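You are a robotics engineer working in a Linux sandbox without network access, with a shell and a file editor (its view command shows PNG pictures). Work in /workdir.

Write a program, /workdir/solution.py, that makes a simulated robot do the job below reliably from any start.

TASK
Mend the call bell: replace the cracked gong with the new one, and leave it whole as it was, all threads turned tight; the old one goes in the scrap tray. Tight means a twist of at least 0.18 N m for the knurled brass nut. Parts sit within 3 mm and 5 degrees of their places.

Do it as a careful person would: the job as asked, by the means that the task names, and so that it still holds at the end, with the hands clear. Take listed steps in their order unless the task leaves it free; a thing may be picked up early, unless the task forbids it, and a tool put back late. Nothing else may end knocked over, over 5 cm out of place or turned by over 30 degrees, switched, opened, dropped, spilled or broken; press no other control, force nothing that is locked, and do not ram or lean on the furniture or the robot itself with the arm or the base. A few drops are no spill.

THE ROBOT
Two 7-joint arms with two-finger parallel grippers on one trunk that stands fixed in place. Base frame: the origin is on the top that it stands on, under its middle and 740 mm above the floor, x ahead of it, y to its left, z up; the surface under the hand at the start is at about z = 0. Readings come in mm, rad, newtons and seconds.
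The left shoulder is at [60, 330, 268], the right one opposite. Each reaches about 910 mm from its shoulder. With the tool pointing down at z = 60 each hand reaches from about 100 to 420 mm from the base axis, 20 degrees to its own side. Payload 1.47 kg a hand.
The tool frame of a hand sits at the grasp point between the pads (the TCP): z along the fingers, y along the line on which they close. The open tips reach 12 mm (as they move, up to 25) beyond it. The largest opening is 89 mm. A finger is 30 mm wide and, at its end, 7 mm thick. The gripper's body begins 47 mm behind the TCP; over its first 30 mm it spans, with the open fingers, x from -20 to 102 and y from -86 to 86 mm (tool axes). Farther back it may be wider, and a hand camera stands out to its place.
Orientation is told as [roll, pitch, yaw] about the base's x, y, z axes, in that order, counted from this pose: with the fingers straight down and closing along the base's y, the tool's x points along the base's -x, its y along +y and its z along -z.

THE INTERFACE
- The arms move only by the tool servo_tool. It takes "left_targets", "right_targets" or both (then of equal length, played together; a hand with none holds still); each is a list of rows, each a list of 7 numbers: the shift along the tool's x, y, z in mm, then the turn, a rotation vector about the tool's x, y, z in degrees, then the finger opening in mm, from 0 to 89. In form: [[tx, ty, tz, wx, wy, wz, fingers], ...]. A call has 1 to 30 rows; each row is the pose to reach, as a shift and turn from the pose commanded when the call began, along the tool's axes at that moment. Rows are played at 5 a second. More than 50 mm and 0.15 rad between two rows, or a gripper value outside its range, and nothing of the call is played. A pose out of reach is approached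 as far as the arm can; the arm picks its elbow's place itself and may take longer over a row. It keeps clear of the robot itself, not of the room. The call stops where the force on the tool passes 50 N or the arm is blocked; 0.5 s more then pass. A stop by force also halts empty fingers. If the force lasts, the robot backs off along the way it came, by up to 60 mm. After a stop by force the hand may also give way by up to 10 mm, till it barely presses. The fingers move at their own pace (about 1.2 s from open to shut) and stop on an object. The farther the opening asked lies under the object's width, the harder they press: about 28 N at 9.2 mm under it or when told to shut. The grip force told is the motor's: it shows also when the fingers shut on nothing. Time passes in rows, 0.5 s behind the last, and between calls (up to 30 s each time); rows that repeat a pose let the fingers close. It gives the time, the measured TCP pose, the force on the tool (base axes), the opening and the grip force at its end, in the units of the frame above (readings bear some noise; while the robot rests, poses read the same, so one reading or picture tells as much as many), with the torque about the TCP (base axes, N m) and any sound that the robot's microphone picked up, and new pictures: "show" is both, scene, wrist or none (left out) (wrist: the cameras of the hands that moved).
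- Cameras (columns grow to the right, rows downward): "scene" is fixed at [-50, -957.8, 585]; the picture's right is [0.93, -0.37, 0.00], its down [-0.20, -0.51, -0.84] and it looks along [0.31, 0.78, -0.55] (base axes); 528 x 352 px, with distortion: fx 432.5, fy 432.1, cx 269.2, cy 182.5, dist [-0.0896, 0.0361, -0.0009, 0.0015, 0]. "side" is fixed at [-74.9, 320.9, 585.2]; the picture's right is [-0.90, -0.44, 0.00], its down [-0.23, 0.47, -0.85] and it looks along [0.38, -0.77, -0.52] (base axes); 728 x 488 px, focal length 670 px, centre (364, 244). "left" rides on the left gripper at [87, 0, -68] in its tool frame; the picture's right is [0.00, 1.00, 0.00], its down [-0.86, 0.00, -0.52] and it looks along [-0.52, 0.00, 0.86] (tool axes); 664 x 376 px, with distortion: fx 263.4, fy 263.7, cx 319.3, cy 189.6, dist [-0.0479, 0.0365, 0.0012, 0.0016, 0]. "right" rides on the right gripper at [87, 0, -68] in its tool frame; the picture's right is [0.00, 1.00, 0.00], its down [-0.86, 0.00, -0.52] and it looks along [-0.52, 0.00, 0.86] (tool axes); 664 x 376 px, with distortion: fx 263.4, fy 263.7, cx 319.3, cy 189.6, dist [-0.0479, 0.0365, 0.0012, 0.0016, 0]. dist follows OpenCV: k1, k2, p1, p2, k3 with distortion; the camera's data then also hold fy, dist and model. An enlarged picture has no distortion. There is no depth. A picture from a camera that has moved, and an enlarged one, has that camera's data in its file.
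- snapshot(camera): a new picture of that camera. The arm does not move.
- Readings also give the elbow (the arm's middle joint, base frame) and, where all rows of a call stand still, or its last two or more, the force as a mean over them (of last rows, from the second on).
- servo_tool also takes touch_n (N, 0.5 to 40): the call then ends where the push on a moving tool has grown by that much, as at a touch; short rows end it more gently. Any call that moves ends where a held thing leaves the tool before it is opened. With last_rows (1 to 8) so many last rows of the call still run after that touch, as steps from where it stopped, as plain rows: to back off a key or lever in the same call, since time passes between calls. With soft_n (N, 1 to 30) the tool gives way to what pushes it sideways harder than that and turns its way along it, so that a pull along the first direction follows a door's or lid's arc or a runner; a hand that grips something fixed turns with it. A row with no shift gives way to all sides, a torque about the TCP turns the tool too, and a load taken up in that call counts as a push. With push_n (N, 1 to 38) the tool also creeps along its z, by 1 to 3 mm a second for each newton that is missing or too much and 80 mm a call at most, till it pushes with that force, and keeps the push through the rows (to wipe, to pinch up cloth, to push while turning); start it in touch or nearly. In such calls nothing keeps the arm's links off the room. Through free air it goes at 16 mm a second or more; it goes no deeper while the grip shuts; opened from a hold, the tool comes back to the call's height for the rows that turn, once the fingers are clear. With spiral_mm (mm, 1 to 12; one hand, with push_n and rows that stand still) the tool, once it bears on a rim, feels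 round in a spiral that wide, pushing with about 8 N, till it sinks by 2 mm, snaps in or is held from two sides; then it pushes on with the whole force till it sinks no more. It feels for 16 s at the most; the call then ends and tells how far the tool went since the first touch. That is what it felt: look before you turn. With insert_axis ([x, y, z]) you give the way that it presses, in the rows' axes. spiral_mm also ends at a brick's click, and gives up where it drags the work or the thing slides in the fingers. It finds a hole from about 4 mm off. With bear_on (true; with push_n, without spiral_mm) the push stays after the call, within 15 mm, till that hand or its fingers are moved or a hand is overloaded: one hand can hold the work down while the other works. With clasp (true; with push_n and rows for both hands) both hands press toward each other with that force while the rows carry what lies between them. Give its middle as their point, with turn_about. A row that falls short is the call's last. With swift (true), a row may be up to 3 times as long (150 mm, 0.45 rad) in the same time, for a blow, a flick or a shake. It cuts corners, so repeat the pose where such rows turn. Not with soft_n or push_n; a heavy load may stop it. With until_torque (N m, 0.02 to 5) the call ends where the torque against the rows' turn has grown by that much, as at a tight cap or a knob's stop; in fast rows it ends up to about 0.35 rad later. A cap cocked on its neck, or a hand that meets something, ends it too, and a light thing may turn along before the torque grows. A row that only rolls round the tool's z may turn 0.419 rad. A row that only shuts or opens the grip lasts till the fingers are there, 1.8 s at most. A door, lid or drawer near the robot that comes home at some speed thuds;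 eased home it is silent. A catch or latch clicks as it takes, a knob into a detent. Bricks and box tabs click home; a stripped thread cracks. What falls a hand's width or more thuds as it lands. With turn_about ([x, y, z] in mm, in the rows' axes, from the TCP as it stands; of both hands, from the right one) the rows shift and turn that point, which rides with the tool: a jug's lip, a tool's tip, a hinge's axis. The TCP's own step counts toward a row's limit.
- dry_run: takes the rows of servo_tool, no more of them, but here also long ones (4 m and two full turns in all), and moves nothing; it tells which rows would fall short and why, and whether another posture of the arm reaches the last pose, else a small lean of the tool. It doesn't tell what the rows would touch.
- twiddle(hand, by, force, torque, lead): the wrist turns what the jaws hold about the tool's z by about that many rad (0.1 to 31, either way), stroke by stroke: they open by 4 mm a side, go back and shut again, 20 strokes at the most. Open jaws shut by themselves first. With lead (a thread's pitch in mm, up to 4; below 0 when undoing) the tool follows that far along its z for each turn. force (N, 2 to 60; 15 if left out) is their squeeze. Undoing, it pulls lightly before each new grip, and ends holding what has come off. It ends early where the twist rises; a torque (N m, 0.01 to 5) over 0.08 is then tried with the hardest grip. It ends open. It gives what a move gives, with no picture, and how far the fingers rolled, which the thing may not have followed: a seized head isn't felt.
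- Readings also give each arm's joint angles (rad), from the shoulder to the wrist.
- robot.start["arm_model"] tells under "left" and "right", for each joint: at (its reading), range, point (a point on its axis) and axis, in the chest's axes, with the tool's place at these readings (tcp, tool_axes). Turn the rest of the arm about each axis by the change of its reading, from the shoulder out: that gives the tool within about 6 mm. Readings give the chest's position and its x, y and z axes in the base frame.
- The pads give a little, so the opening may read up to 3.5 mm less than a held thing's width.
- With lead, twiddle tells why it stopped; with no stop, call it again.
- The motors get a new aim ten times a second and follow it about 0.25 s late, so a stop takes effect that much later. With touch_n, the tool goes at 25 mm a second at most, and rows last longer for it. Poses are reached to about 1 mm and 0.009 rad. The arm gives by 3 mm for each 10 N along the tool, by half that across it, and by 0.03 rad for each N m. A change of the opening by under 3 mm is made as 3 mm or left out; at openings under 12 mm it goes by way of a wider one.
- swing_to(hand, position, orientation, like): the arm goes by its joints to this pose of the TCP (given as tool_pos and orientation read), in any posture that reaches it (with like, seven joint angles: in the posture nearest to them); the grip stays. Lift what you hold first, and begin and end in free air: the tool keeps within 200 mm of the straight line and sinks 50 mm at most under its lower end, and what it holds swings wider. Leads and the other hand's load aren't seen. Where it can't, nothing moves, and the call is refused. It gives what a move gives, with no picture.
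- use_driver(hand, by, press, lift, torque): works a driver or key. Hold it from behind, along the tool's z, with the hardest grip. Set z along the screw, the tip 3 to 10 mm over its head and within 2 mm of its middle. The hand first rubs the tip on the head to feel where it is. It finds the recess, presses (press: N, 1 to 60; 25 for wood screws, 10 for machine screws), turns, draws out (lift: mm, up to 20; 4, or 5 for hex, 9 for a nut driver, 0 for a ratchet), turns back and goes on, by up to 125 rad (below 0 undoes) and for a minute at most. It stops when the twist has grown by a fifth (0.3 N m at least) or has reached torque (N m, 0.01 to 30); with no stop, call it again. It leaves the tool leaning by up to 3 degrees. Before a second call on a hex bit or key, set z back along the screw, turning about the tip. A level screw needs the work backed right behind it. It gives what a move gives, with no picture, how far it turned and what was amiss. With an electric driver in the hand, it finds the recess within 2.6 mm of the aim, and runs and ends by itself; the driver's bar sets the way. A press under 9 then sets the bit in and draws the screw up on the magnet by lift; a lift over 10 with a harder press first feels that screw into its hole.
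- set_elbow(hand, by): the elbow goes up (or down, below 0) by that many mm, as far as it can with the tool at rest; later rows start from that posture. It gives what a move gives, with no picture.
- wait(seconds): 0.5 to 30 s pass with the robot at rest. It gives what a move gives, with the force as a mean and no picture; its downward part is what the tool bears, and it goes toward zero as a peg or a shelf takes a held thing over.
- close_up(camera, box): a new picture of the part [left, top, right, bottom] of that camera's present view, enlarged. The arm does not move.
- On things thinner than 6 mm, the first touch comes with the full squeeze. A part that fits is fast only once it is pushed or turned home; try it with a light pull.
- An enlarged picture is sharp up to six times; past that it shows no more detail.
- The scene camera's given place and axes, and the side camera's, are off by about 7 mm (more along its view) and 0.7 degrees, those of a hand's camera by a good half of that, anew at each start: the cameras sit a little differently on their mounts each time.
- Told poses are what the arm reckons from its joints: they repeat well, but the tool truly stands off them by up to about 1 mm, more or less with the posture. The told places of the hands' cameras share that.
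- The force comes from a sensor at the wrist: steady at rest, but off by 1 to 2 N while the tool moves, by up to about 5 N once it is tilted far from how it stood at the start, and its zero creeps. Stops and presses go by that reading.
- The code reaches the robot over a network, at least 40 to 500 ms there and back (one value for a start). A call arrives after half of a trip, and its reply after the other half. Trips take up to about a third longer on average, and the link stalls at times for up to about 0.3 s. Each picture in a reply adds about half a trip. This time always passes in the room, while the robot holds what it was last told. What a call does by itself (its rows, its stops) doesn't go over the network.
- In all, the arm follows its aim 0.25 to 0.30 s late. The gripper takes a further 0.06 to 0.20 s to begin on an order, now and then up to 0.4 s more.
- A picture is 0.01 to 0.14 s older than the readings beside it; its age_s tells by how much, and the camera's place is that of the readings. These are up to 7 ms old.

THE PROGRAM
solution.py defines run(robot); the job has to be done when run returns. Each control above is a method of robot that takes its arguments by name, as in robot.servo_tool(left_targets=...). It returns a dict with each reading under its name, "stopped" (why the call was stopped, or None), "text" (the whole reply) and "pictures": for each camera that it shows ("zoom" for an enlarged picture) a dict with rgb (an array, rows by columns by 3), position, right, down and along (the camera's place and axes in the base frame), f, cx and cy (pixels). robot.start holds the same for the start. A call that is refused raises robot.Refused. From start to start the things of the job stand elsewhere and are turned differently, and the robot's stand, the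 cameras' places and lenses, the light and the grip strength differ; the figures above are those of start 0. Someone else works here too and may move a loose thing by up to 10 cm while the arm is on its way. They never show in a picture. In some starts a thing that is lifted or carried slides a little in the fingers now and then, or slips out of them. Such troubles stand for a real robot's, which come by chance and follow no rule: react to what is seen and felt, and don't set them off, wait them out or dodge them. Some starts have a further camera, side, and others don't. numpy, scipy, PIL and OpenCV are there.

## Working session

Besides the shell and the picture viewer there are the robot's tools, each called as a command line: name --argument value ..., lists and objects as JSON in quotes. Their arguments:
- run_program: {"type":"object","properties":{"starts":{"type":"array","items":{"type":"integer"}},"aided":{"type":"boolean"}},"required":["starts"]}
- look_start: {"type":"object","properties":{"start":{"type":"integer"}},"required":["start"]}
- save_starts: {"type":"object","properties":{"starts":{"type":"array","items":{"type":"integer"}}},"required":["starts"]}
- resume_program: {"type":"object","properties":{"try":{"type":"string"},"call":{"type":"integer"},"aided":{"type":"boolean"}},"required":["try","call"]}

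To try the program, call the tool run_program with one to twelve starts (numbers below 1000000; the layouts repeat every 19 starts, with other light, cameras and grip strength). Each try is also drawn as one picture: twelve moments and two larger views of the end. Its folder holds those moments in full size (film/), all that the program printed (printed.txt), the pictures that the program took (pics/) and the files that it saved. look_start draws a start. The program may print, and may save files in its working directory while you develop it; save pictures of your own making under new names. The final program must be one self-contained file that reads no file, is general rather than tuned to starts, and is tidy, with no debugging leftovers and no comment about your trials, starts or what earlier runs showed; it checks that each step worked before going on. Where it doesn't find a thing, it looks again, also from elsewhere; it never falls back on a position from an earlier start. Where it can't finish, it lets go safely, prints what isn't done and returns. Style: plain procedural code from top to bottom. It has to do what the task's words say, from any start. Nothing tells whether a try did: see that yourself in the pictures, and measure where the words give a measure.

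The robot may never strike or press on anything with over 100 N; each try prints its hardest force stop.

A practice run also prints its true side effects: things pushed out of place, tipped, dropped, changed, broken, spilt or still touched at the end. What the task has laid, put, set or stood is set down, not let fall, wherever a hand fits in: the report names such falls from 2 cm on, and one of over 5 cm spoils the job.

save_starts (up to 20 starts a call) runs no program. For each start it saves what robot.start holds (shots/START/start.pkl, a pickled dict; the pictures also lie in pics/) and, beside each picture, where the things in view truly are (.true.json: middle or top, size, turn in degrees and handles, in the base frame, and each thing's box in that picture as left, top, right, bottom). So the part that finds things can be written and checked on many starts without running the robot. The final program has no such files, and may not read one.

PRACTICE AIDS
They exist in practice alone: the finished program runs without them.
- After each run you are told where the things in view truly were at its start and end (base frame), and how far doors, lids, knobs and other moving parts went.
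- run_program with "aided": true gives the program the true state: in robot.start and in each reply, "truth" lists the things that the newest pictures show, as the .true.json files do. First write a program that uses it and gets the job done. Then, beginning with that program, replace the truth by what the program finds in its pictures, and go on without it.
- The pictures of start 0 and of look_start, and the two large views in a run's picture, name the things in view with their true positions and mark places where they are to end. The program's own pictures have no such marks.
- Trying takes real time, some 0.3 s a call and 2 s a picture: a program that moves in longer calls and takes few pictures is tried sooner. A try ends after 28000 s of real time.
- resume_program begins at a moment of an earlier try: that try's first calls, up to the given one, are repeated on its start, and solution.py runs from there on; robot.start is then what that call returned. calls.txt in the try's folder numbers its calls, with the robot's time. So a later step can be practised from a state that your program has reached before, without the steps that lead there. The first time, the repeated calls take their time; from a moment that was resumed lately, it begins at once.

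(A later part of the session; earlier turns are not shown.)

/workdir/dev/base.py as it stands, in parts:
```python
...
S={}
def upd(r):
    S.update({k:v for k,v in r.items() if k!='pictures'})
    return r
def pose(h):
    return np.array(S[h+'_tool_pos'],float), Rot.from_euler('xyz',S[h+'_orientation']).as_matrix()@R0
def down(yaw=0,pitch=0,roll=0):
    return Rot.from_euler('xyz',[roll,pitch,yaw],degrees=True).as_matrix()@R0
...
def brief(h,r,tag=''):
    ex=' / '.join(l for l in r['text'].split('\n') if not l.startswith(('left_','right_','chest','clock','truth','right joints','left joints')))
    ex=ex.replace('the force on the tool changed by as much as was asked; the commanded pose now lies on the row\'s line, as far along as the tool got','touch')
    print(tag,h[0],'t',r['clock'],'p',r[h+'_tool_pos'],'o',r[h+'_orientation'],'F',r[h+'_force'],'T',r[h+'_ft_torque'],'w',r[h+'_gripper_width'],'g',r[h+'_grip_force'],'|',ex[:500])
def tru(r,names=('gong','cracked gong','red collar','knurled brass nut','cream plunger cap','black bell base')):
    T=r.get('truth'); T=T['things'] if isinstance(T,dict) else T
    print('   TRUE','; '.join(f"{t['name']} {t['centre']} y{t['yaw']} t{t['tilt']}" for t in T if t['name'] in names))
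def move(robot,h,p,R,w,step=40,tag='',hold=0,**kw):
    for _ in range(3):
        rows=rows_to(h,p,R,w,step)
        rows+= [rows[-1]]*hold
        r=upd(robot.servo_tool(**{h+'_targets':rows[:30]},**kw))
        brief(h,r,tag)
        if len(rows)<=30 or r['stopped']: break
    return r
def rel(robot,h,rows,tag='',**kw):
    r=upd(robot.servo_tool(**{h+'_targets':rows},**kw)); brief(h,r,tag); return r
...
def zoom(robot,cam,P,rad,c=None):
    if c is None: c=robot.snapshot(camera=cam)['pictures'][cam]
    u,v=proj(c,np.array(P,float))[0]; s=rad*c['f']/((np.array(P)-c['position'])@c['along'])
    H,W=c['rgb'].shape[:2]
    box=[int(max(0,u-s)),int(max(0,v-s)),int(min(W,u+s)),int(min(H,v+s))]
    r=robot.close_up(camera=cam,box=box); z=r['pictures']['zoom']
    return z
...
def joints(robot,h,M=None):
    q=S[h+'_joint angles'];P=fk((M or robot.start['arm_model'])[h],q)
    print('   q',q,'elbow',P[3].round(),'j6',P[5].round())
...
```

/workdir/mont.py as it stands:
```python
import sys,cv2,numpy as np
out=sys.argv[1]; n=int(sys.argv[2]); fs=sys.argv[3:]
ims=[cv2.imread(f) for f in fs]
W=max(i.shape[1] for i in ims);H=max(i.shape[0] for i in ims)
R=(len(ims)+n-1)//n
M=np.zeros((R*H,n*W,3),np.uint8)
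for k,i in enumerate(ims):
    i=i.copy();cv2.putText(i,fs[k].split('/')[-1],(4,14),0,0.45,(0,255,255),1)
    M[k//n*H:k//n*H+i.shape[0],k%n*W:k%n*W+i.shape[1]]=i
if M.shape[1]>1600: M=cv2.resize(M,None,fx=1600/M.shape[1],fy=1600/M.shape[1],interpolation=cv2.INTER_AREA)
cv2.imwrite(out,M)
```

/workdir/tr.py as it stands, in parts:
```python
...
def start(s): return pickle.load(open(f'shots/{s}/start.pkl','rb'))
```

View /workdir/pics/m.png

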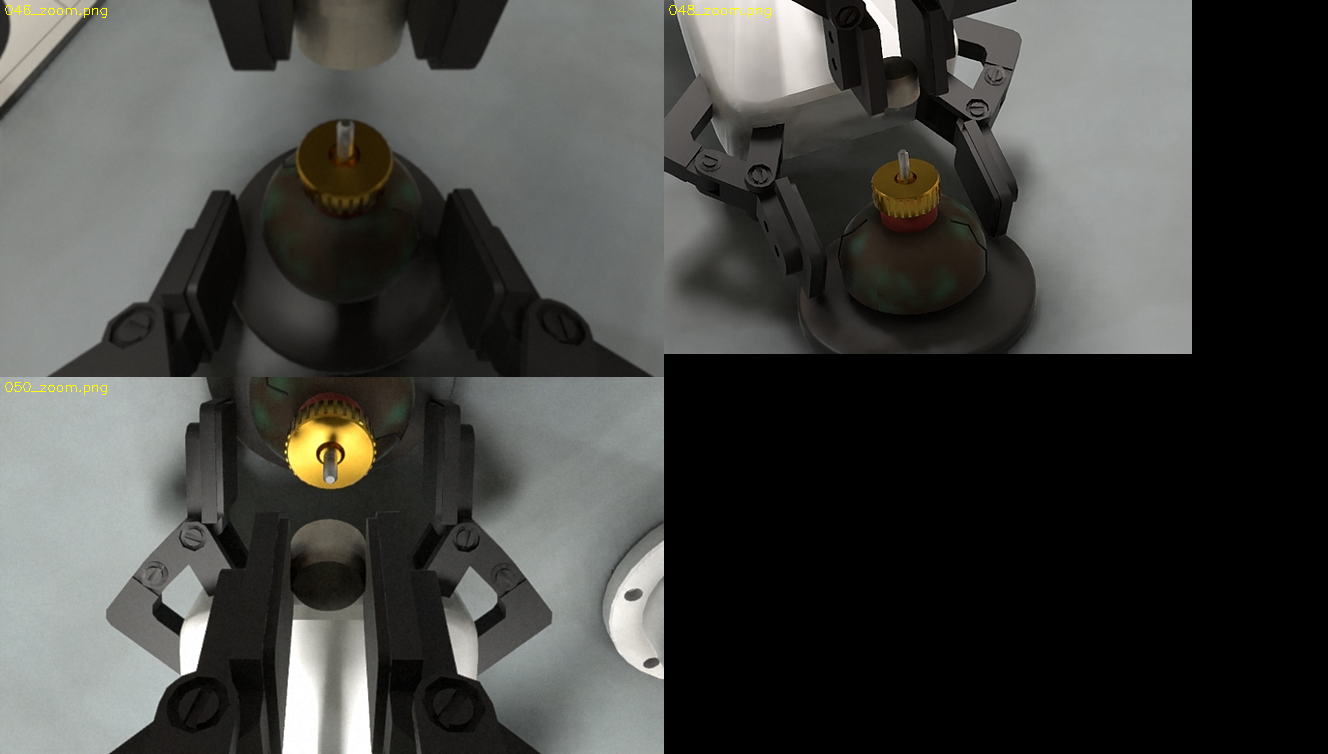

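```bash
cd /workdir
cat > dev/e6.py <<'E'
def run(robot):
    upd(robot.start)
    B=np.array([269,-431,0.])
    h,o='right','left'
    p,R=pose(o)
    move(robot,o,p+[0,0,25],R,76,step=8)
    move(robot,o,[265,-330,70],R,76,step=20)
    Rw=down(95)
    move(robot,h,[370,-470,134],Rw,5)
    move(robot,h,[370,-470,36],Rw,5)
    move(robot,h,[370,-470,20],Rw,5,step=1,touch_n=2,tag='SET')
    r=rel(robot,h,[[0,0,0,0,0,0,40]]*2)
    r=move(robot,h,[370,-470,60],Rw,40,show='wrist');tru(r)
    zoom(robot,h,[370,-470,6],25,r['pictures'][h])
    move(robot,h,[370,-470,125],Rw,40)
    move(robot,h,B+[0,0,125],Rw,40)
    move(robot,h,B+[0,0,83],Rw,40,hold=1)
    for k in range(3):
        r=upd(robot.twiddle(hand=h,by=-12,force=25,lead=-1.25)); brief(h,r,'TW')
        r=robot.snapshot(camera='scene');tru(r)
        if S[h+'_grip_force']>3: break
    zoom(robot,'left',B+[0,0,60],60)
E
cat dev/base.py dev/e6.py > solution.py; tail -3 runs/007_start1/calls.txt
```

```text
38 56.6 s close_up
39 57.0 s snapshot
40 57.5 s close_up
```

resume_program --try "runs/007_start1" --call 40 --aided true

```text
start 1: the program ran to its end; ended at 254 s after 19 calls; force stops 0; side effects: none; picture: runs/008_start1/film.png
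truly, at the start (base frame, mm): gong middle [264.0, -218.0, 13.0], turned -156.0 degrees; red collar middle [270.0, -430.0, 51.0], turned -90.0 degrees; knurled brass nut middle [270.0, -430.0, 61.0], turned -90.0 degrees; cream plunger cap middle [270.0, -430.0, 77.0], turned -90.0 degrees; cracked gong middle [270.0, -430.0, 34.0], turned -90.0 degrees; scrap top [298.0, -643.0, 4.0], turned -105.0 degrees; brown cover frame middle [300.0, -55.0, 5.0], turned -3.0 degrees; green fuse carrier middle [390.0, 100.0, 11.0], turned -91.0 degrees; red lens middle [310.0, 75.0, 6.0], turned -90.0 degrees; scrap tray middle [298.0, -643.0, 15.0], turned -105.0 degrees; brown fan knob middle [195.0, 75.0, 7.0], turned -92.0 degrees; switch board leaflet middle [569.0, 300.0, 133.0], turned -90.0 degrees
truly, at the end (base frame, mm): gong middle [264.0, -218.0, 13.0], turned -156.0 degrees; red collar middle [269.0, -431.0, 52.0], turned -88.0 degrees; knurled brass nut middle [269.0, -431.0, 68.0], turned 178.0 degrees; cream plunger cap middle [369.0, -470.0, 7.0], turned -88.0 degrees; cracked gong middle [269.0, -431.0, 34.0], turned -88.0 degrees; scrap top [298.0, -643.0, 4.0], turned -105.0 degrees; black bell base middle [269.0, -431.0, 40.0], turned -88.0 degrees; scrap tray middle [298.0, -643.0, 15.0], turned -105.0 degrees; brown cover frame middle [300.0, -55.0, 5.0], turned -3.0 degrees; call bell leaflet middle [560.0, -521.0, 133.0], turned -90.0 degrees; brown fan knob middle [195.0, 75.0, 7.0], turned -92.0 degrees
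0.0, -0.2] T [-0.01, 0.0, 0.01] w 17.9 g 27.8 | 
 r t 64.0 p [369.0, -469.6, 37.2] o [0.002, -0.002, 1.66] F [0.0, 0.1, 0.4] T [-0.03, -0.02, 0.0] w 17.9 g 28.0 | 
SET r t 66.9 p [369.4, -470.4, 29.0] o [0.003, -0.002, 1.658] F [0.0, 0.2, 0.5] T [-0.04, 0.01, 0.0] w 17.9 g 27.4 | stopped in row 10 (right hand): touch
 r t 68.4 p [369.4, -470.3, 29.0] o [0.003, -0.002, 1.658] F [-0.1, 0.2, 0.3] T [-0.03, 0.0, 0.0] w 39.6 g 0.1 | 
 r t 69.5 p [370.0, -469.7, 60.2] o [-0.003, 0.002, 1.658] F [-0.2, 0.1, 0.3] T [-0.01, 0.0, 0.0] w 39.6 g 0.1 | 
   TRUE gong [264.0, -218.0, 13.0] y-156.0 t0; red collar [269.0, -431.0, 51.0] y-91.0 t0; knurled brass nut [269.0, -431.0, 61.0] y-91.0 t0; cream plunger cap [369.0, -470.0, 7.0] y-88.0 t0; cracked gong [269.0, -431.0, 34.0] y-91.0 t0; black bell base [269.0, -431.0, 40.0] y-91.0 t0
 r t 71.2 p [370.0, -469.8, 125.0] o [0.0, 0.0, 1.66] F [0.0, -0.3, -0.2] T [0.04, -0.01, 0.0] w 39.6 g 0.0 | 
 r t 72.7 p [269.3, -430.7, 124.4] o [-0.002, 0.0, 1.66] F [0.1, 0.3, -0.4] T [-0.06, 0.04, 0.0] w 39.6 g 0.2 | 
 r t 74.2 p [268.8, -431.1, 84.2] o [0.007, 0.002, 1.653] F [-0.1, 0.4, 0.2] T [-0.06, 0.0, 0.0] w 39.6 g 0.1 | 
TW r t 134.6 p [270.2, -429.9, 86.0] o [-0.01, -0.007, -2.061] F [-0.2, 0.1, 0.0] T [-0.02, -0.02, -0.01] w 38.0 g 0.1 | fingers rolled: -12.008 / strokes: 6
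   TRUE gong [264.0, -218.0, 13.0] y-156.0 t0; red collar [270.0, -431.0, 52.0] y-90.0 t0; knurled brass nut [270.0, -431.0, 63.0] y-118.0 t0; cream plunger cap [369.0, -470.0, 7.0] y-88.0 t0; cracked gong [270.0, -431.0, 34.0] y-90.0 t0; black bell base [270.0, -431.0, 40.0] y-90.0 t0
TW r t 199.2 p [269.1, -431.0, 88.4] o [-0.008, -0.011, -2.615] F [0.0, 0.2, -0.1] T [-0.03, 0.0, 0.01] w 38.0 g 0.0 | fingers rolled: -12.008 / strokes: 6
   TRUE gong [264.0, -218.0, 13.0] y-156.0 t0; red collar [269.0, -431.0, 52.0] y-88.0 t0; knurled brass nut [269.0, -431.0, 66.0] y-150.0 t0; cream plunger cap [369.0, -470.0, 7.0] y-88.0 t0; cracked gong [269.0, -431.0, 34.0] y-89.0 t0; black bell base [269.0, -431.0, 40.0] y-89.0 t0
TW r t 252.4 p [269.0, -430.5, 90.6] o [-0.01, 0.007, -0.031] F [-0.1, 0.2, 0.2] T [-0.03, -0.02, 0.01] w 38.0 g 0.0 | fingers rolled: -12.008 / strokes: 5
   TRUE gong [264.0, -218.0, 13.0] y-156.0 t0; red collar [269.0, -431.0, 52.0] y-88.0 t0; knurled brass nut [269.0, -431.0, 68.0] y178.0 t0; cream plunger cap [369.0, -470.0, 7.0] y-88.0 t0; cracked gong [269.0, -431.0, 34.0] y-88.0 t0; black bell base [269.0, -431.0, 40.0] y-88.0 t0
```

```bash
cd /workdir; d=$(ls -d runs/* | tail -1); echo $d; grep -E "^SET" $d/printed.txt | cut -c1-230; tail -12 $d/calls.txt | tr '\n' ';'
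```

```text
runs/008_start1
SET r t 66.9 p [369.4, -470.4, 29.0] o [0.003, -0.002, 1.658] F [0.0, 0.2, 0.5] T [-0.04, 0.01, 0.0] w 17.9 g 27.4 | stopped in row 10 (right hand): touch
48 69.9 s close_up;49 71.2 s servo_tool;50 72.7 s servo_tool;51 74.2 s servo_tool;52 134.6 s twiddle;53 134.9 s snapshot;54 199.2 s twiddle;55 199.5 s snapshot;56 252.4 s twiddle;57 252.7 s snapshot;58 253.1 s snapshot;59 253.5 s close_up;
```

```bash
cd /workdir
cat > dev/e7.py <<'E'
import time
def run(robot):
    upd(robot.start)
    B=np.array([269,-431,0.])
    h,o='right','left'
    for k in range(3):
        t=time.time()
        r=upd(robot.twiddle(hand=h,by=-8,force=25,lead=-1.25)); brief(h,r,'TW'); print(time.time()-t); print({k:v for k,v in r.items() if not k.startswith(('left','right','text','pictures','truth','chest'))})
        r=robot.snapshot(camera='scene');tru(r)
        if S[h+'_grip_force']>3: break
    r=rel(robot,h,[[0,0,-k*2,0,0,0,10] for k in range(1,16)],touch_n=4,show='both');tru(r)
    zoom(robot,'left',B+[0,0,70],60)
    zoom(robot,'right',B+[0,0,85],35)
    zoom(robot,'scene',B+[0,0,70],60)
    joints(robot,h,pickle.load(open('/workdir/shots/1/start.pkl','rb'))['arm_model'])
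E
cat dev/base.py dev/e7.py > solution.py
```

```text
(no output)
```

resume_program --try "runs/008_start1" --call 59 --aided true

```text
start 1: the program ran to its end; ended at 279 s after 9 calls; force stops 0; side effects: cb nut is still touched; picture: runs/009_start1/film.png
truly, at the start (base frame, mm): gong middle [264.0, -218.0, 13.0], turned -156.0 degrees; red collar middle [270.0, -430.0, 51.0], turned -90.0 degrees; knurled brass nut middle [270.0, -430.0, 61.0], turned -90.0 degrees; cream plunger cap middle [270.0, -430.0, 77.0], turned -90.0 degrees; cracked gong middle [270.0, -430.0, 34.0], turned -90.0 degrees; scrap top [298.0, -643.0, 4.0], turned -105.0 degrees; brown cover frame middle [300.0, -55.0, 5.0], turned -3.0 degrees; green fuse carrier middle [390.0, 100.0, 11.0], turned -91.0 degrees; red lens middle [310.0, 75.0, 6.0], turned -90.0 degrees; scrap tray middle [298.0, -643.0, 15.0], turned -105.0 degrees; brown fan knob middle [195.0, 75.0, 7.0], turned -92.0 degrees; switch board leaflet middle [569.0, 300.0, 133.0], turned -90.0 degrees
truly, at the end (base frame, mm): gong middle [264.0, -218.0, 13.0], turned -156.0 degrees; red collar middle [269.0, -431.0, 52.0], turned -88.0 degrees; knurled brass nut middle [269.0, -431.0, 104.0], turned -2.0 degrees; cream plunger cap middle [369.0, -470.0, 7.0], turned -88.0 degrees; cracked gong middle [269.0, -431.0, 34.0], turned -88.0 degrees; scrap top [298.0, -643.0, 4.0], turned -105.0 degrees; black bell base middle [269.0, -431.0, 40.0], turned -88.0 degrees; scrap tray middle [298.0, -643.0, 15.0], turned -105.0 degrees; brown cover frame middle [300.0, -55.0, 5.0], turned -3.0 degrees; call bell leaflet middle [560.0, -521.0, 133.0], turned -90.0 degrees; brown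 fan knob middle [195.0, 75.0, 7.0], turned -92.0 degrees
TW r t 271.7 p [269.5, -430.8, 96.4] o [-0.01, 0.007, -0.032] F [-0.1, 0.1, -0.5] T [-0.01, -0.03, 0.0] w 24.8 g 27.6 | fingers rolled: -3.142 / strokes: 2 / stopped: it has come off its thread and is still held
18.83599090576172
{'stopped': 'it has come off its thread and is still held', 'clock': 271.7, 'fingers rolled': -3.142, 'strokes': 2}
   TRUE gong [264.0, -218.0, 13.0] y-156.0 t0; red collar [269.0, -431.0, 52.0] y-88.0 t0; knurled brass nut [269.0, -431.0, 74.0] y-2.0 t1; cream plunger cap [369.0, -470.0, 7.0] y-88.0 t0; cracked gong [269.0, -431.0, 34.0] y-88.0 t0; black bell base [269.0, -431.0, 40.0] y-88.0 t0
 r t 275.9 p [269.1, -430.6, 126.1] o [-0.01, 0.007, -0.032] F [-0.3, 0.4, -0.4] T [-0.07, -0.05, -0.01] w 24.8 g 28.0 | 
   TRUE gong [264.0, -218.0, 13.0] y-156.0 t0; red collar [269.0, -431.0, 52.0] y-88.0 t0; knurled brass nut [269.0, -431.0, 104.0] y-2.0 t1; cream plunger cap [369.0, -470.0, 7.0] y-88.0 t0; cracked gong [269.0, -431.0, 34.0] y-88.0 t0; black bell base [269.0, -431.0, 40.0] y-88.0 t0
   q [0.403, -1.089, -0.881, 2.911, -0.817, 1.253, -2.892] elbow [-149. -463.  433.] j6 [ 197. -445.  374.]
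```

```bash
cd /workdir; d=$(ls -d runs/* | tail -1); echo $d; tail -3 $d/calls.txt | tr '\n' ';'; python3 mont.py pics/m.png 2 $(ls $d/pics/*zoom*.png | tail -3) runs/008_start1/pics/$(ls runs/008_start1/pics | grep zoom.png | head -1)
```

```text
runs/009_start1
66 277.8 s close_up;67 278.3 s snapshot;68 278.8 s close_up;
```

View /workdir/pics/m.png

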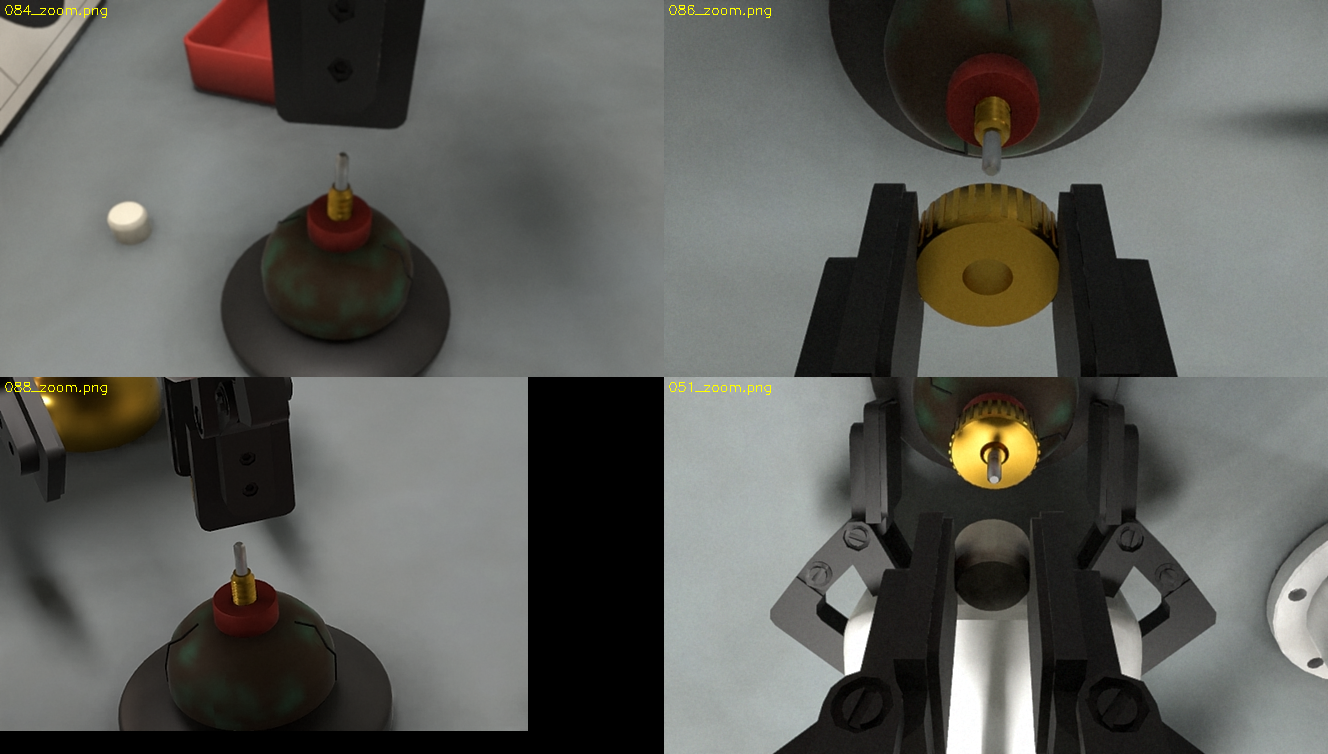

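```bash
cd /workdir
cat >> dev/base.py <<'E'
def yawto(robot,h,p,yaw,w):
    p0,Ra=pose(h); y0=S[h+'_orientation'][2]; sg=1 if h=='left' else -1
    d=(np.radians(yaw)-y0+np.pi)%(2*np.pi)-np.pi
    q=S[h+'_joint angles'][6]
    d=min([d,d+2*np.pi,d-2*np.pi],key=lambda e:abs(q+sg*e))
    n=int(max(abs(d)/0.14,np.linalg.norm(np.array(p)-p0)/40))+1
    T=[(p0+(np.array(p)-p0)*k/n,down(np.degrees(y0+d*k/n))) for k in range(1,n+1)]
    for i in range(0,n,30):
        p0,Ra=pose(h)
        rel(robot,h,[[*map(float,Ra.T@(pp-p0)),*map(float,Rot.from_matrix(Ra.T@R).as_rotvec(degrees=True)),w] for pp,R in T[i:i+30]])
E
cat > dev/e8.py <<'E'
def run(robot):
    upd(robot.start)
    B=np.array([269,-431,0.])
    h,o='right','left'
    Rw=down(95);Z=np.array([0,0,1.])
    N=np.array([370,-410,0.]);C=np.array([330,-520,0.]);T=np.array([298,-643,0.]);G=np.array([264,-218,0.])
    yawto(robot,h,B+Z*130,95,10)
    move(robot,h,N+Z*130,Rw,10);move(robot,h,N+Z*34,Rw,10)
    move(robot,h,N+Z*20,Rw,10,step=1,touch_n=2,tag='SET')
    rel(robot,h,[[0,0,0,0,0,0,40]]*2)
    r=move(robot,h,N+Z*60,Rw,40,show='wrist');tru(r);zoom(robot,h,N+Z*5,25,r['pictures'][h])
    move(robot,h,N+Z*125,Rw,40);move(robot,h,B+Z*125,Rw,40);move(robot,h,B+Z*74.5,Rw,40,step=15,hold=1)
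    rel(robot,h,[[0,0,0,0,0,0,10]]*2,tag='GRIP')
    r=move(robot,h,B+Z*120,Rw,10,step=3,touch_n=6,show='wrist',tag='LIFT');tru(r);zoom(robot,h,B+Z*95,30,r['pictures'][h])
    move(robot,h,C+Z*120,Rw,10);move(robot,h,C+Z*34,Rw,10)
    move(robot,h,C+Z*20,Rw,10,step=1,touch_n=2,tag='SET')
    rel(robot,h,[[0,0,0,0,0,0,40]]*2)
    r=move(robot,h,C+Z*60,Rw,40,show='wrist');tru(r);zoom(robot,h,C+Z*5,25,r['pictures'][h])
    move(robot,h,C+Z*125,Rw,72);move(robot,h,B+Z*125,Rw,72);move(robot,h,B+Z*46,Rw,72,step=10,hold=1,touch_n=5,tag='DOWN')
    rel(robot,h,[[0,0,0,0,0,0,44]]*2,tag='GRIP')
    r=move(robot,h,B+Z*120,Rw,44,step=3,touch_n=6,show='wrist',tag='LIFT');tru(r);zoom(robot,h,B+Z*95,45,r['pictures'][h])
    move(robot,h,T+Z*120,down(75),44);move(robot,h,T+Z*40,down(75),44)
    move(robot,h,T+Z*20,down(75),44,step=1,touch_n=2,tag='SET')
    rel(robot,h,[[0,0,0,0,0,0,70]]*2)
    r=move(robot,h,T+Z*120,down(75),70,show='wrist');tru(r)
    zoom(robot,'left',B+Z*45,55)
    zoom(robot,'scene',B+Z*40,55)
    p,R=pose(o)
    move(robot,o,[255,-200,100],R,76);move(robot,o,[300,0,200],R,76)
    move(robot,h,B+Z*130,Rw,72);move(robot,h,G+Z*130,Rw,72)
    r=move(robot,h,G+Z*70,Rw,72,show='wrist');zoom(robot,h,G+Z*15,45,r['pictures'][h])
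    move(robot,h,G+Z*24,Rw,72,step=10,hold=1,touch_n=5,tag='DOWN')
    rel(robot,h,[[0,0,0,0,0,0,44]]*2,tag='GRIP')
    r=move(robot,h,G+Z*120,Rw,44,step=20,show='wrist',tag='LIFT');tru(r);zoom(robot,h,G+Z*110,45,r['pictures'][h])
    r=move(robot,h,B+Z*120,Rw,44,hold=2,show='wrist');tru(r)
E
cat dev/base.py dev/e8.py > solution.py
```

```text
(no output)
```

resume_program --try "runs/009_start1" --call 68 --aided true

```text
start 1: the program ran to its end; ended at 366 s after 46 calls; force stops 0; side effects: none; picture: runs/010_start1/film.png
truly, at the start (base frame, mm): gong middle [264.0, -218.0, 13.0], turned -156.0 degrees; red collar middle [270.0, -430.0, 51.0], turned -90.0 degrees; knurled brass nut middle [270.0, -430.0, 61.0], turned -90.0 degrees; cream plunger cap middle [270.0, -430.0, 77.0], turned -90.0 degrees; cracked gong middle [270.0, -430.0, 34.0], turned -90.0 degrees; scrap top [298.0, -643.0, 4.0], turned -105.0 degrees; brown cover frame middle [300.0, -55.0, 5.0], turned -3.0 degrees; green fuse carrier middle [390.0, 100.0, 11.0], turned -91.0 degrees; red lens middle [310.0, 75.0, 6.0], turned -90.0 degrees; scrap tray middle [298.0, -643.0, 15.0], turned -105.0 degrees; brown fan knob middle [195.0, 75.0, 7.0], turned -92.0 degrees; switch board leaflet middle [569.0, 300.0, 133.0], turned -90.0 degrees
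truly, at the end (base frame, mm): gong middle [277.0, -272.0, 13.0], turned -153.0 degrees; red collar middle [330.0, -519.0, 5.0], turned -88.0 degrees; knurled brass nut middle [370.0, -410.0, 5.0], turned 95.0 degrees; cream plunger cap middle [369.0, -470.0, 7.0], turned -88.0 degrees; cracked gong middle [297.0, -643.0, 17.0], turned -108.0 degrees; scrap top [298.0, -643.0, 4.0], turned -105.0 degrees; black bell base middle [269.0, -431.0, 40.0], turned -88.0 degrees; brown cover frame middle [300.0, -55.0, 5.0], turned -3.0 degrees; red lens middle [310.0, 75.0, 6.0], turned -90.0 degrees; green fuse carrier middle [390.0, 100.0, 11.0], turned -91.0 degrees; brown fan knob middle [195.0, 75.0, 7.0], turned -92.0 degrees; scrap tray middle [298.0, -643.0, 15.0], turned -105.0 degrees; call bell leaflet middle [560.0, -521.0, 133.0], turned -90.0 degrees; switch board leaflet middle [569.0, 300.0, 133.0], turned -90.0 degrees
2] o [0.0, 0.0, 1.314] F [-0.5, 0.4, -0.3] T [-0.07, -0.08, 0.0] w 58.0 g 27.6 | 
 r t 336.1 p [298.3, -641.5, 40.8] o [0.005, -0.004, 1.307] F [-0.3, 0.3, -0.6] T [-0.06, -0.04, 0.0] w 58.0 g 27.7 | 
SET r t 339.7 p [297.9, -642.8, 29.2] o [-0.004, -0.003, 1.308] F [0.2, 0.2, 0.2] T [-0.04, 0.03, 0.0] w 58.0 g 27.8 | stopped in row 14 (right hand): touch
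 r t 341.3 p [297.8, -642.8, 29.1] o [-0.004, -0.003, 1.308] F [0.1, 0.2, -0.1] T [-0.02, 0.01, 0.0] w 69.9 g 0.0 | 
 r t 342.7 p [297.7, -642.6, 120.6] o [-0.002, 0.007, 1.309] F [0.0, 0.2, 0.0] T [-0.02, 0.0, 0.0] w 69.9 g 0.0 | 
   TRUE gong [264.0, -218.0, 13.0] y-156.0 t0; red collar [330.0, -519.0, 5.0] y-88.0 t0; knurled brass nut [370.0, -410.0, 5.0] y95.0 t0; cream plunger cap [369.0, -470.0, 7.0] y-88.0 t0; cracked gong [297.0, -643.0, 17.0] y-108.0 t0; black bell base [269.0, -431.0, 40.0] y-88.0 t0
 l t 346.2 p [254.6, -199.4, 100.2] o [0.019, 1.168, 1.679] F [0.1, -0.2, -0.2] T [0.0, 0.02, 0.06] w 76.4 g 0.1 | 
 l t 349.0 p [301.1, -1.8, 200.7] o [0.019, 1.168, 1.677] F [0.5, 0.0, 0.0] T [0.01, 0.04, -0.01] w 76.4 g 0.1 | 
 r t 351.0 p [267.4, -430.5, 130.0] o [0.006, 0.0, 1.662] F [-0.4, 0.1, -0.1] T [-0.03, -0.06, 0.0] w 73.1 g 0.0 | 
 r t 353.1 p [264.7, -218.2, 130.7] o [0.002, 0.004, 1.662] F [-0.1, 0.2, 0.5] T [-0.04, -0.03, 0.0] w 73.1 g 0.2 | 
 r t 354.3 p [264.6, -217.8, 70.3] o [-0.005, -0.003, 1.653] F [0.0, 0.4, 0.6] T [-0.07, 0.0, -0.01] w 73.1 g 0.2 | 
DOWN r t 357.7 p [264.1, -218.4, 23.6] o [-0.002, -0.004, 1.66] F [0.1, 0.3, 0.1] T [-0.05, 0.03, 0.0] w 73.1 g 0.0 | 
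GRIP r t 359.7 p [264.3, -218.2, 23.9] o [-0.003, -0.004, 1.66] F [0.2, 0.4, 0.6] T [-0.07, 0.03, -0.01] w 43.9 g 0.0 | 
LIFT r t 362.3 p [264.4, -216.8, 118.9] o [0.004, -0.002, 1.661] F [-0.3, 0.2, 0.1] T [-0.03, -0.04, -0.01] w 43.9 g 0.1 | 
   TRUE gong [277.0, -272.0, 13.0] y-153.0 t0; red collar [330.0, -519.0, 5.0] y-88.0 t0; knurled brass nut [370.0, -410.0, 5.0] y95.0 t0; cream plunger cap [369.0, -470.0, 7.0] y-88.0 t0; cracked gong [297.0, -643.0, 17.0] y-108.0 t0; black bell base [269.0, -431.0, 40.0] y-88.0 t0
 r t 365.2 p [267.8, -431.4, 120.3] o [0.0, 0.004, 1.653] F [0.0, 0.3, 0.0] T [-0.06, 0.0, -0.01] w 43.9 g 0.0 | 
   TRUE gong [277.0, -272.0, 13.0] y-153.0 t0; red collar [330.0, -519.0, 5.0] y-88.0 t0; knurled brass nut [370.0, -410.0, 5.0] y95.0 t0; cream plunger cap [369.0, -470.0, 7.0] y-88.0 t0; cracked gong [297.0, -643.0, 17.0] y-108.0 t0; black bell base [269.0, -431.0, 40.0] y-88.0 t0
```

```bash
cd /workdir; d=$(ls -d runs/* | tail -1); echo $d; grep -E "^(SET|GRIP|LIFT|DOWN)|reach" $d/printed.txt | cut -c1-230; tail -1 $d/calls.txt | tr '\n' ';'; python3 mont.py pics/m.png 3 $(ls $d/pics/*zoom*.png | tail -8)
```

```text
runs/010_start1
SET r t 294.2 p [370.5, -410.2, 27.1] o [-0.002, 0.002, 1.654] F [0.0, 0.3, 0.3] T [-0.06, -0.03, 0.0] w 24.8 g 27.3 | stopped in row 9 (right hand): touch
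GRIP r t 304.1 p [268.7, -431.1, 75.0] o [0.0, -0.003, 1.656] F [0.0, 0.2, 0.5] T [-0.03, -0.01, 0.0] w 21.2 g 27.6 | 
LIFT r t 308.2 p [269.5, -431.4, 119.8] o [0.0, -0.003, 1.656] F [-0.3, 0.4, -0.1] T [-0.06, -0.03, -0.01] w 21.2 g 27.9 | 
SET r t 314.3 p [330.0, -519.4, 27.7] o [-0.004, -0.004, 1.654] F [0.0, 0.0, 0.3] T [-0.01, 0.01, 0.0] w 21.2 g 28.2 | stopped in row 10 (right hand): touch
DOWN r t 324.4 p [269.7, -430.5, 45.7] o [0.0, 0.0, 1.653] F [0.0, 0.1, 0.3] T [-0.02, 0.0, 0.0] w 72.0 g 0.1 | 
GRIP r t 326.2 p [269.6, -430.4, 45.8] o [0.0, 0.0, 1.655] F [0.2, 0.2, 0.5] T [-0.02, 0.01, 0.0] w 58.0 g 27.8 | 
LIFT r t 332.1 p [269.1, -431.8, 120.2] o [0.0, 0.0, 1.655] F [-0.2, 0.2, -0.8] T [-0.04, -0.03, -0.01] w 58.0 g 27.9 | 
SET r t 339.7 p [297.9, -642.8, 29.2] o [-0.004, -0.003, 1.308] F [0.2, 0.2, 0.2] T [-0.04, 0.03, 0.0] w 58.0 g 27.8 | stopped in row 14 (right hand): touch
DOWN r t 357.7 p [264.1, -218.4, 23.6] o [-0.002, -0.004, 1.66] F [0.1, 0.3, 0.1] T [-0.05, 0.03, 0.0] w 73.1 g 0.0 | 
GRIP r t 359.7 p [264.3, -218.2, 23.9] o [-0.003, -0.004, 1.66] F [0.2, 0.4, 0.6] T [-0.07, 0.03, -0.01] w 43.9 g 0.0 | 
LIFT r t 362.3 p [264.4, -216.8, 118.9] o [0.004, -0.002, 1.661] F [-0.3, 0.2, 0.1] T [-0.03, -0.04, -0.01] w 43.9 g 0.1 | 
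114 365.2 s servo_tool;
```

View /workdir/pics/m.png

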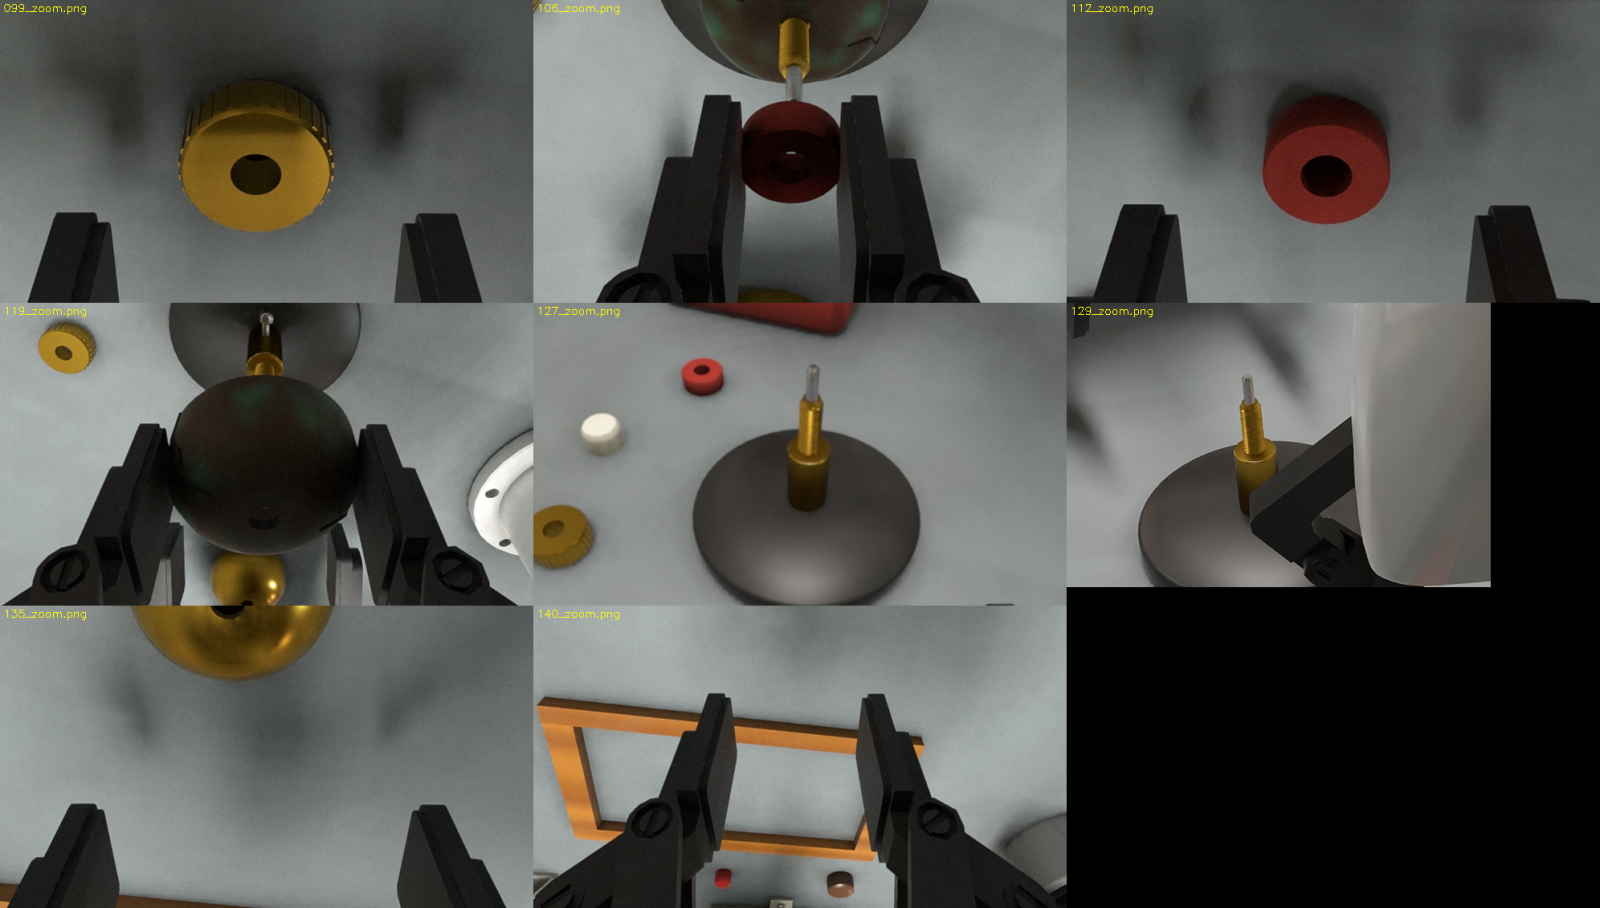

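```bash
cd /workdir
cat > dev/e9.py <<'E'
def run(robot):
    upd(robot.start)
    B=np.array([269,-431,0.])
    h,o='right','left'
    Rw=down(95);Z=np.array([0,0,1.])
    N=np.array([370,-410,0.]);C=np.array([330,-519.3,0.]);K=np.array([369.3,-470.2,0.]);G=np.array([277,-272,0.])
    def get(P,z,wo,wg):
        p,R=pose(h);move(robot,h,[p[0],p[1],120],Rw,wo,step=20)
        move(robot,h,P+Z*120,Rw,wo);move(robot,h,P+Z*(z+15),Rw,wo);move(robot,h,P+Z*z,Rw,wo,step=5,hold=1,tag='AT')
        rel(robot,h,[[0,0,0,0,0,0,wg]]*2,tag='GRIP')
        move(robot,h,P+Z*115,Rw,wg,step=20)
        r=move(robot,h,B+Z*115,Rw,wg,hold=2,show='wrist',tag='OVER');tru(r)
    get(G,24,72,44)
    print('small steps')
    for k in range(8): rel(robot,h,[[0.25,0,0,0,0,0,44]]*2,tag='STEP')
    for k in range(8): rel(robot,h,[[-0.25,0,0,0,0,0,44]]*2,tag='STEP')
    for k in range(5): rel(robot,h,[[0,0,0,0,0.2,0,44]]*2,tag='ROT')
    for k in range(5): rel(robot,h,[[0,0,0,0,-0.2,0,44]]*2,tag='ROT')
    move(robot,h,B+[0,1.5,100],Rw,44,step=5,hold=1,tag='OVER')
    r=move(robot,h,B+[0,1.5,40],Rw,44,step=2,touch_n=4,tag='INS',show='wrist');tru(r)
    r=move(robot,h,B+[0,0,40],Rw,44,step=2,touch_n=4,tag='INS',show='wrist');tru(r)
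E
cat dev/base.py dev/e9.py > solution.py
```

```text
(no output)
```

resume_program --try "runs/010_start1" --call 114 --aided true

```text
start 1: the program ran to its end; ended at 419 s after 36 calls; force stops 0; side effects: cb gong is still touched; picture: runs/011_start1/film.png
truly, at the start (base frame, mm): gong middle [264.0, -218.0, 13.0], turned -156.0 degrees; red collar middle [270.0, -430.0, 51.0], turned -90.0 degrees; knurled brass nut middle [270.0, -430.0, 61.0], turned -90.0 degrees; cream plunger cap middle [270.0, -430.0, 77.0], turned -90.0 degrees; cracked gong middle [270.0, -430.0, 34.0], turned -90.0 degrees; scrap top [298.0, -643.0, 4.0], turned -105.0 degrees; brown cover frame middle [300.0, -55.0, 5.0], turned -3.0 degrees; green fuse carrier middle [390.0, 100.0, 11.0], turned -91.0 degrees; red lens middle [310.0, 75.0, 6.0], turned -90.0 degrees; scrap tray middle [298.0, -643.0, 15.0], turned -105.0 degrees; brown fan knob middle [195.0, 75.0, 7.0], turned -92.0 degrees; switch board leaflet middle [569.0, 300.0, 133.0], turned -90.0 degrees
truly, at the end (base frame, mm): gong middle [269.0, -430.0, 34.0], turned -153.0 degrees; red collar middle [330.0, -519.0, 5.0], turned -88.0 degrees; knurled brass nut middle [370.0, -410.0, 5.0], turned 95.0 degrees; cream plunger cap middle [369.0, -470.0, 7.0], turned -88.0 degrees; cracked gong middle [297.0, -643.0, 17.0], turned -108.0 degrees; scrap top [298.0, -643.0, 4.0], turned -105.0 degrees; black bell base middle [269.0, -431.0, 40.0], turned -88.0 degrees; brown cover frame middle [300.0, -55.0, 5.0], turned -3.0 degrees; scrap tray middle [298.0, -643.0, 15.0], turned -105.0 degrees; green fuse carrier middle [390.0, 100.0, 11.0], turned -91.0 degrees; call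 bell leaflet middle [560.0, -521.0, 133.0], turned -90.0 degrees; switch board leaflet middle [569.0, 300.0, 133.0], turned -90.0 degrees
3 g 27.7 | 
STEP r t 395.5 p [269.4, -430.4, 115.1] o [-0.003, 0.001, 1.656] F [-0.2, 0.4, -0.6] T [-0.08, -0.02, 0.01] w 57.3 g 27.9 | 
STEP r t 396.8 p [269.4, -430.4, 115.1] o [-0.003, 0.001, 1.656] F [-0.2, 0.4, -0.6] T [-0.06, -0.03, 0.0] w 57.3 g 27.5 | 
ROT r t 397.9 p [269.4, -430.4, 115.1] o [-0.003, 0.001, 1.656] F [-0.2, 0.5, -0.6] T [-0.08, -0.02, 0.01] w 57.3 g 28.3 | 
ROT r t 399.2 p [269.4, -430.4, 115.1] o [-0.003, 0.001, 1.656] F [-0.2, 0.4, -0.7] T [-0.08, -0.03, 0.01] w 57.3 g 28.1 | 
ROT r t 400.3 p [269.4, -430.2, 114.6] o [-0.007, 0.014, 1.656] F [-0.3, 0.2, -0.8] T [-0.04, -0.05, -0.01] w 57.3 g 28.2 | 
ROT r t 401.5 p [269.5, -430.3, 114.8] o [-0.007, 0.014, 1.656] F [-0.5, 0.3, -0.7] T [-0.05, -0.07, 0.0] w 57.3 g 28.5 | 
ROT r t 402.7 p [269.5, -430.1, 114.5] o [-0.002, 0.021, 1.656] F [-0.1, 0.2, -0.4] T [-0.04, -0.01, 0.0] w 57.3 g 28.0 | 
ROT r t 403.9 p [269.3, -430.1, 114.5] o [-0.007, 0.014, 1.656] F [-0.1, 0.3, -0.4] T [-0.06, -0.01, -0.01] w 57.3 g 27.6 | 
ROT r t 405.1 p [269.3, -430.1, 114.5] o [-0.007, 0.014, 1.656] F [-0.1, 0.2, -0.3] T [-0.04, 0.0, -0.01] w 57.3 g 28.5 | 
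ROT r t 406.4 p [269.3, -430.1, 114.5] o [-0.007, 0.014, 1.656] F [0.0, 0.3, -0.3] T [-0.06, 0.01, -0.01] w 57.3 g 27.6 | 
ROT r t 407.6 p [269.6, -430.4, 115.3] o [-0.004, 0.001, 1.656] F [-0.1, 0.1, -0.5] T [-0.02, -0.01, -0.01] w 57.3 g 28.0 | 
ROT r t 408.7 p [269.5, -430.3, 115.1] o [-0.004, 0.001, 1.656] F [-0.2, 0.4, -0.5] T [-0.06, -0.03, 0.0] w 57.3 g 28.3 | 
OVER r t 410.5 p [269.3, -429.2, 99.6] o [-0.002, 0.001, 1.656] F [-0.1, 0.3, -0.4] T [-0.05, -0.01, 0.0] w 57.3 g 28.0 | 
INS r t 417.3 p [269.1, -430.1, 45.3] o [-0.004, 0.001, 1.656] F [0.1, -0.1, 0.4] T [-0.02, 0.0, 0.0] w 57.3 g 27.9 | stopped in row 30 (right hand): touch
   TRUE gong [269.0, -430.0, 34.0] y-153.0 t0; red collar [330.0, -519.0, 5.0] y-88.0 t0; knurled brass nut [370.0, -410.0, 5.0] y95.0 t0; cream plunger cap [369.0, -470.0, 7.0] y-88.0 t0; cracked gong [297.0, -643.0, 17.0] y-108.0 t0; black bell base [269.0, -431.0, 40.0] y-88.0 t0
INS r t 418.7 p [268.8, -430.0, 45.3] o [0.0, 0.0, 1.656] F [-0.2, 0.4, 0.7] T [-0.05, -0.03, -0.01] w 57.3 g 27.6 | stopped in row 2 (right hand): touch
   TRUE gong [269.0, -430.0, 34.0] y-153.0 t0; red collar [330.0, -519.0, 5.0] y-88.0 t0; knurled brass nut [370.0, -410.0, 5.0] y95.0 t0; cream plunger cap [369.0, -470.0, 7.0] y-88.0 t0; cracked gong [297.0, -643.0, 17.0] y-108.0 t0; black bell base [269.0, -431.0, 40.0] y-88.0 t0
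```

```bash
cd /workdir; d=$(ls -d runs/* | tail -1); echo $d; grep -E "^(AT|GRIP|OVER|STEP|ROT)|reach" $d/printed.txt | sed 's/ F .*w / w /' | cut -c1-130; tail -1 $d/calls.txt
```

```text
runs/011_start1
AT r t 371.4 p [277.3, -271.7, 24.1] o [-0.002, -0.003, 1.661] w 72.0 g 0.0 | 
GRIP r t 373.3 p [277.3, -271.7, 24.3] o [-0.002, -0.003, 1.661] w 57.3 g 27.7 | 
OVER r t 377.1 p [269.5, -430.3, 115.0] o [-0.003, 0.001, 1.656] w 57.3 g 27.6 | 
STEP r t 378.4 p [269.5, -430.2, 114.9] o [-0.003, 0.001, 1.656] w 57.3 g 27.4 | 
STEP r t 379.6 p [269.5, -430.2, 114.9] o [-0.003, 0.001, 1.656] w 57.3 g 27.9 | 
STEP r t 380.9 p [269.5, -430.2, 114.9] o [-0.003, 0.001, 1.656] w 57.3 g 27.9 | 
STEP r t 382.1 p [268.8, -431.3, 114.9] o [-0.003, 0.001, 1.656] w 57.3 g 28.1 | 
STEP r t 383.3 p [268.9, -431.3, 114.9] o [-0.003, 0.001, 1.656] w 57.3 g 27.6 | 
STEP r t 384.5 p [268.8, -431.2, 114.9] o [-0.003, 0.001, 1.656] w 57.3 g 27.9 | 
STEP r t 385.7 p [268.9, -431.3, 114.9] o [-0.003, 0.001, 1.656] w 57.3 g 28.4 | 
STEP r t 387.0 p [270.0, -431.7, 114.7] o [-0.003, 0.001, 1.656] w 57.3 g 28.4 | 
STEP r t 388.2 p [270.0, -431.7, 114.7] o [-0.003, 0.001, 1.656] w 57.3 g 28.1 | 
STEP r t 389.4 p [270.0, -431.6, 114.7] o [-0.003, 0.001, 1.656] w 57.3 g 28.1 | 
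STEP r t 390.6 p [270.0, -431.7, 114.7] o [-0.003, 0.001, 1.656] w 57.3 g 28.2 | 
STEP r t 391.8 p [269.9, -431.7, 114.7] o [-0.003, 0.001, 1.656] w 57.3 g 27.7 | 
STEP r t 393.0 p [268.7, -431.1, 115.7] o [-0.003, 0.001, 1.656] w 57.3 g 27.4 | 
STEP r t 394.2 p [269.4, -430.4, 115.0] o [-0.003, 0.001, 1.656] w 57.3 g 27.7 | 
STEP r t 395.5 p [269.4, -430.4, 115.1] o [-0.003, 0.001, 1.656] w 57.3 g 27.9 | 
STEP r t 396.8 p [269.4, -430.4, 115.1] o [-0.003, 0.001, 1.656] w 57.3 g 27.5 | 
ROT r t 397.9 p [269.4, -430.4, 115.1] o [-0.003, 0.001, 1.656] w 57.3 g 28.3 | 
ROT r t 399.2 p [269.4, -430.4, 115.1] o [-0.003, 0.001, 1.656] w 57.3 g 28.1 | 
ROT r t 400.3 p [269.4, -430.2, 114.6] o [-0.007, 0.014, 1.656] w 57.3 g 28.2 | 
ROT r t 401.5 p [269.5, -430.3, 114.8] o [-0.007, 0.014, 1.656] w 57.3 g 28.5 | 
ROT r t 402.7 p [269.5, -430.1, 114.5] o [-0.002, 0.021, 1.656] w 57.3 g 28.0 | 
ROT r t 403.9 p [269.3, -430.1, 114.5] o [-0.007, 0.014, 1.656] w 57.3 g 27.6 | 
ROT r t 405.1 p [269.3, -430.1, 114.5] o [-0.007, 0.014, 1.656] w 57.3 g 28.5 | 
ROT r t 406.4 p [269.3, -430.1, 114.5] o [-0.007, 0.014, 1.656] w 57.3 g 27.6 | 
ROT r t 407.6 p [269.6, -430.4, 115.3] o [-0.004, 0.001, 1.656] w 57.3 g 28.0 | 
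ROT r t 408.7 p [269.5, -430.3, 115.1] o [-0.004, 0.001, 1.656] w 57.3 g 28.3 | 
OVER r t 410.5 p [269.3, -429.2, 99.6] o [-0.002, 0.001, 1.656] w 57.3 g 28.0 | 
150 418.7 s servo_tool
```

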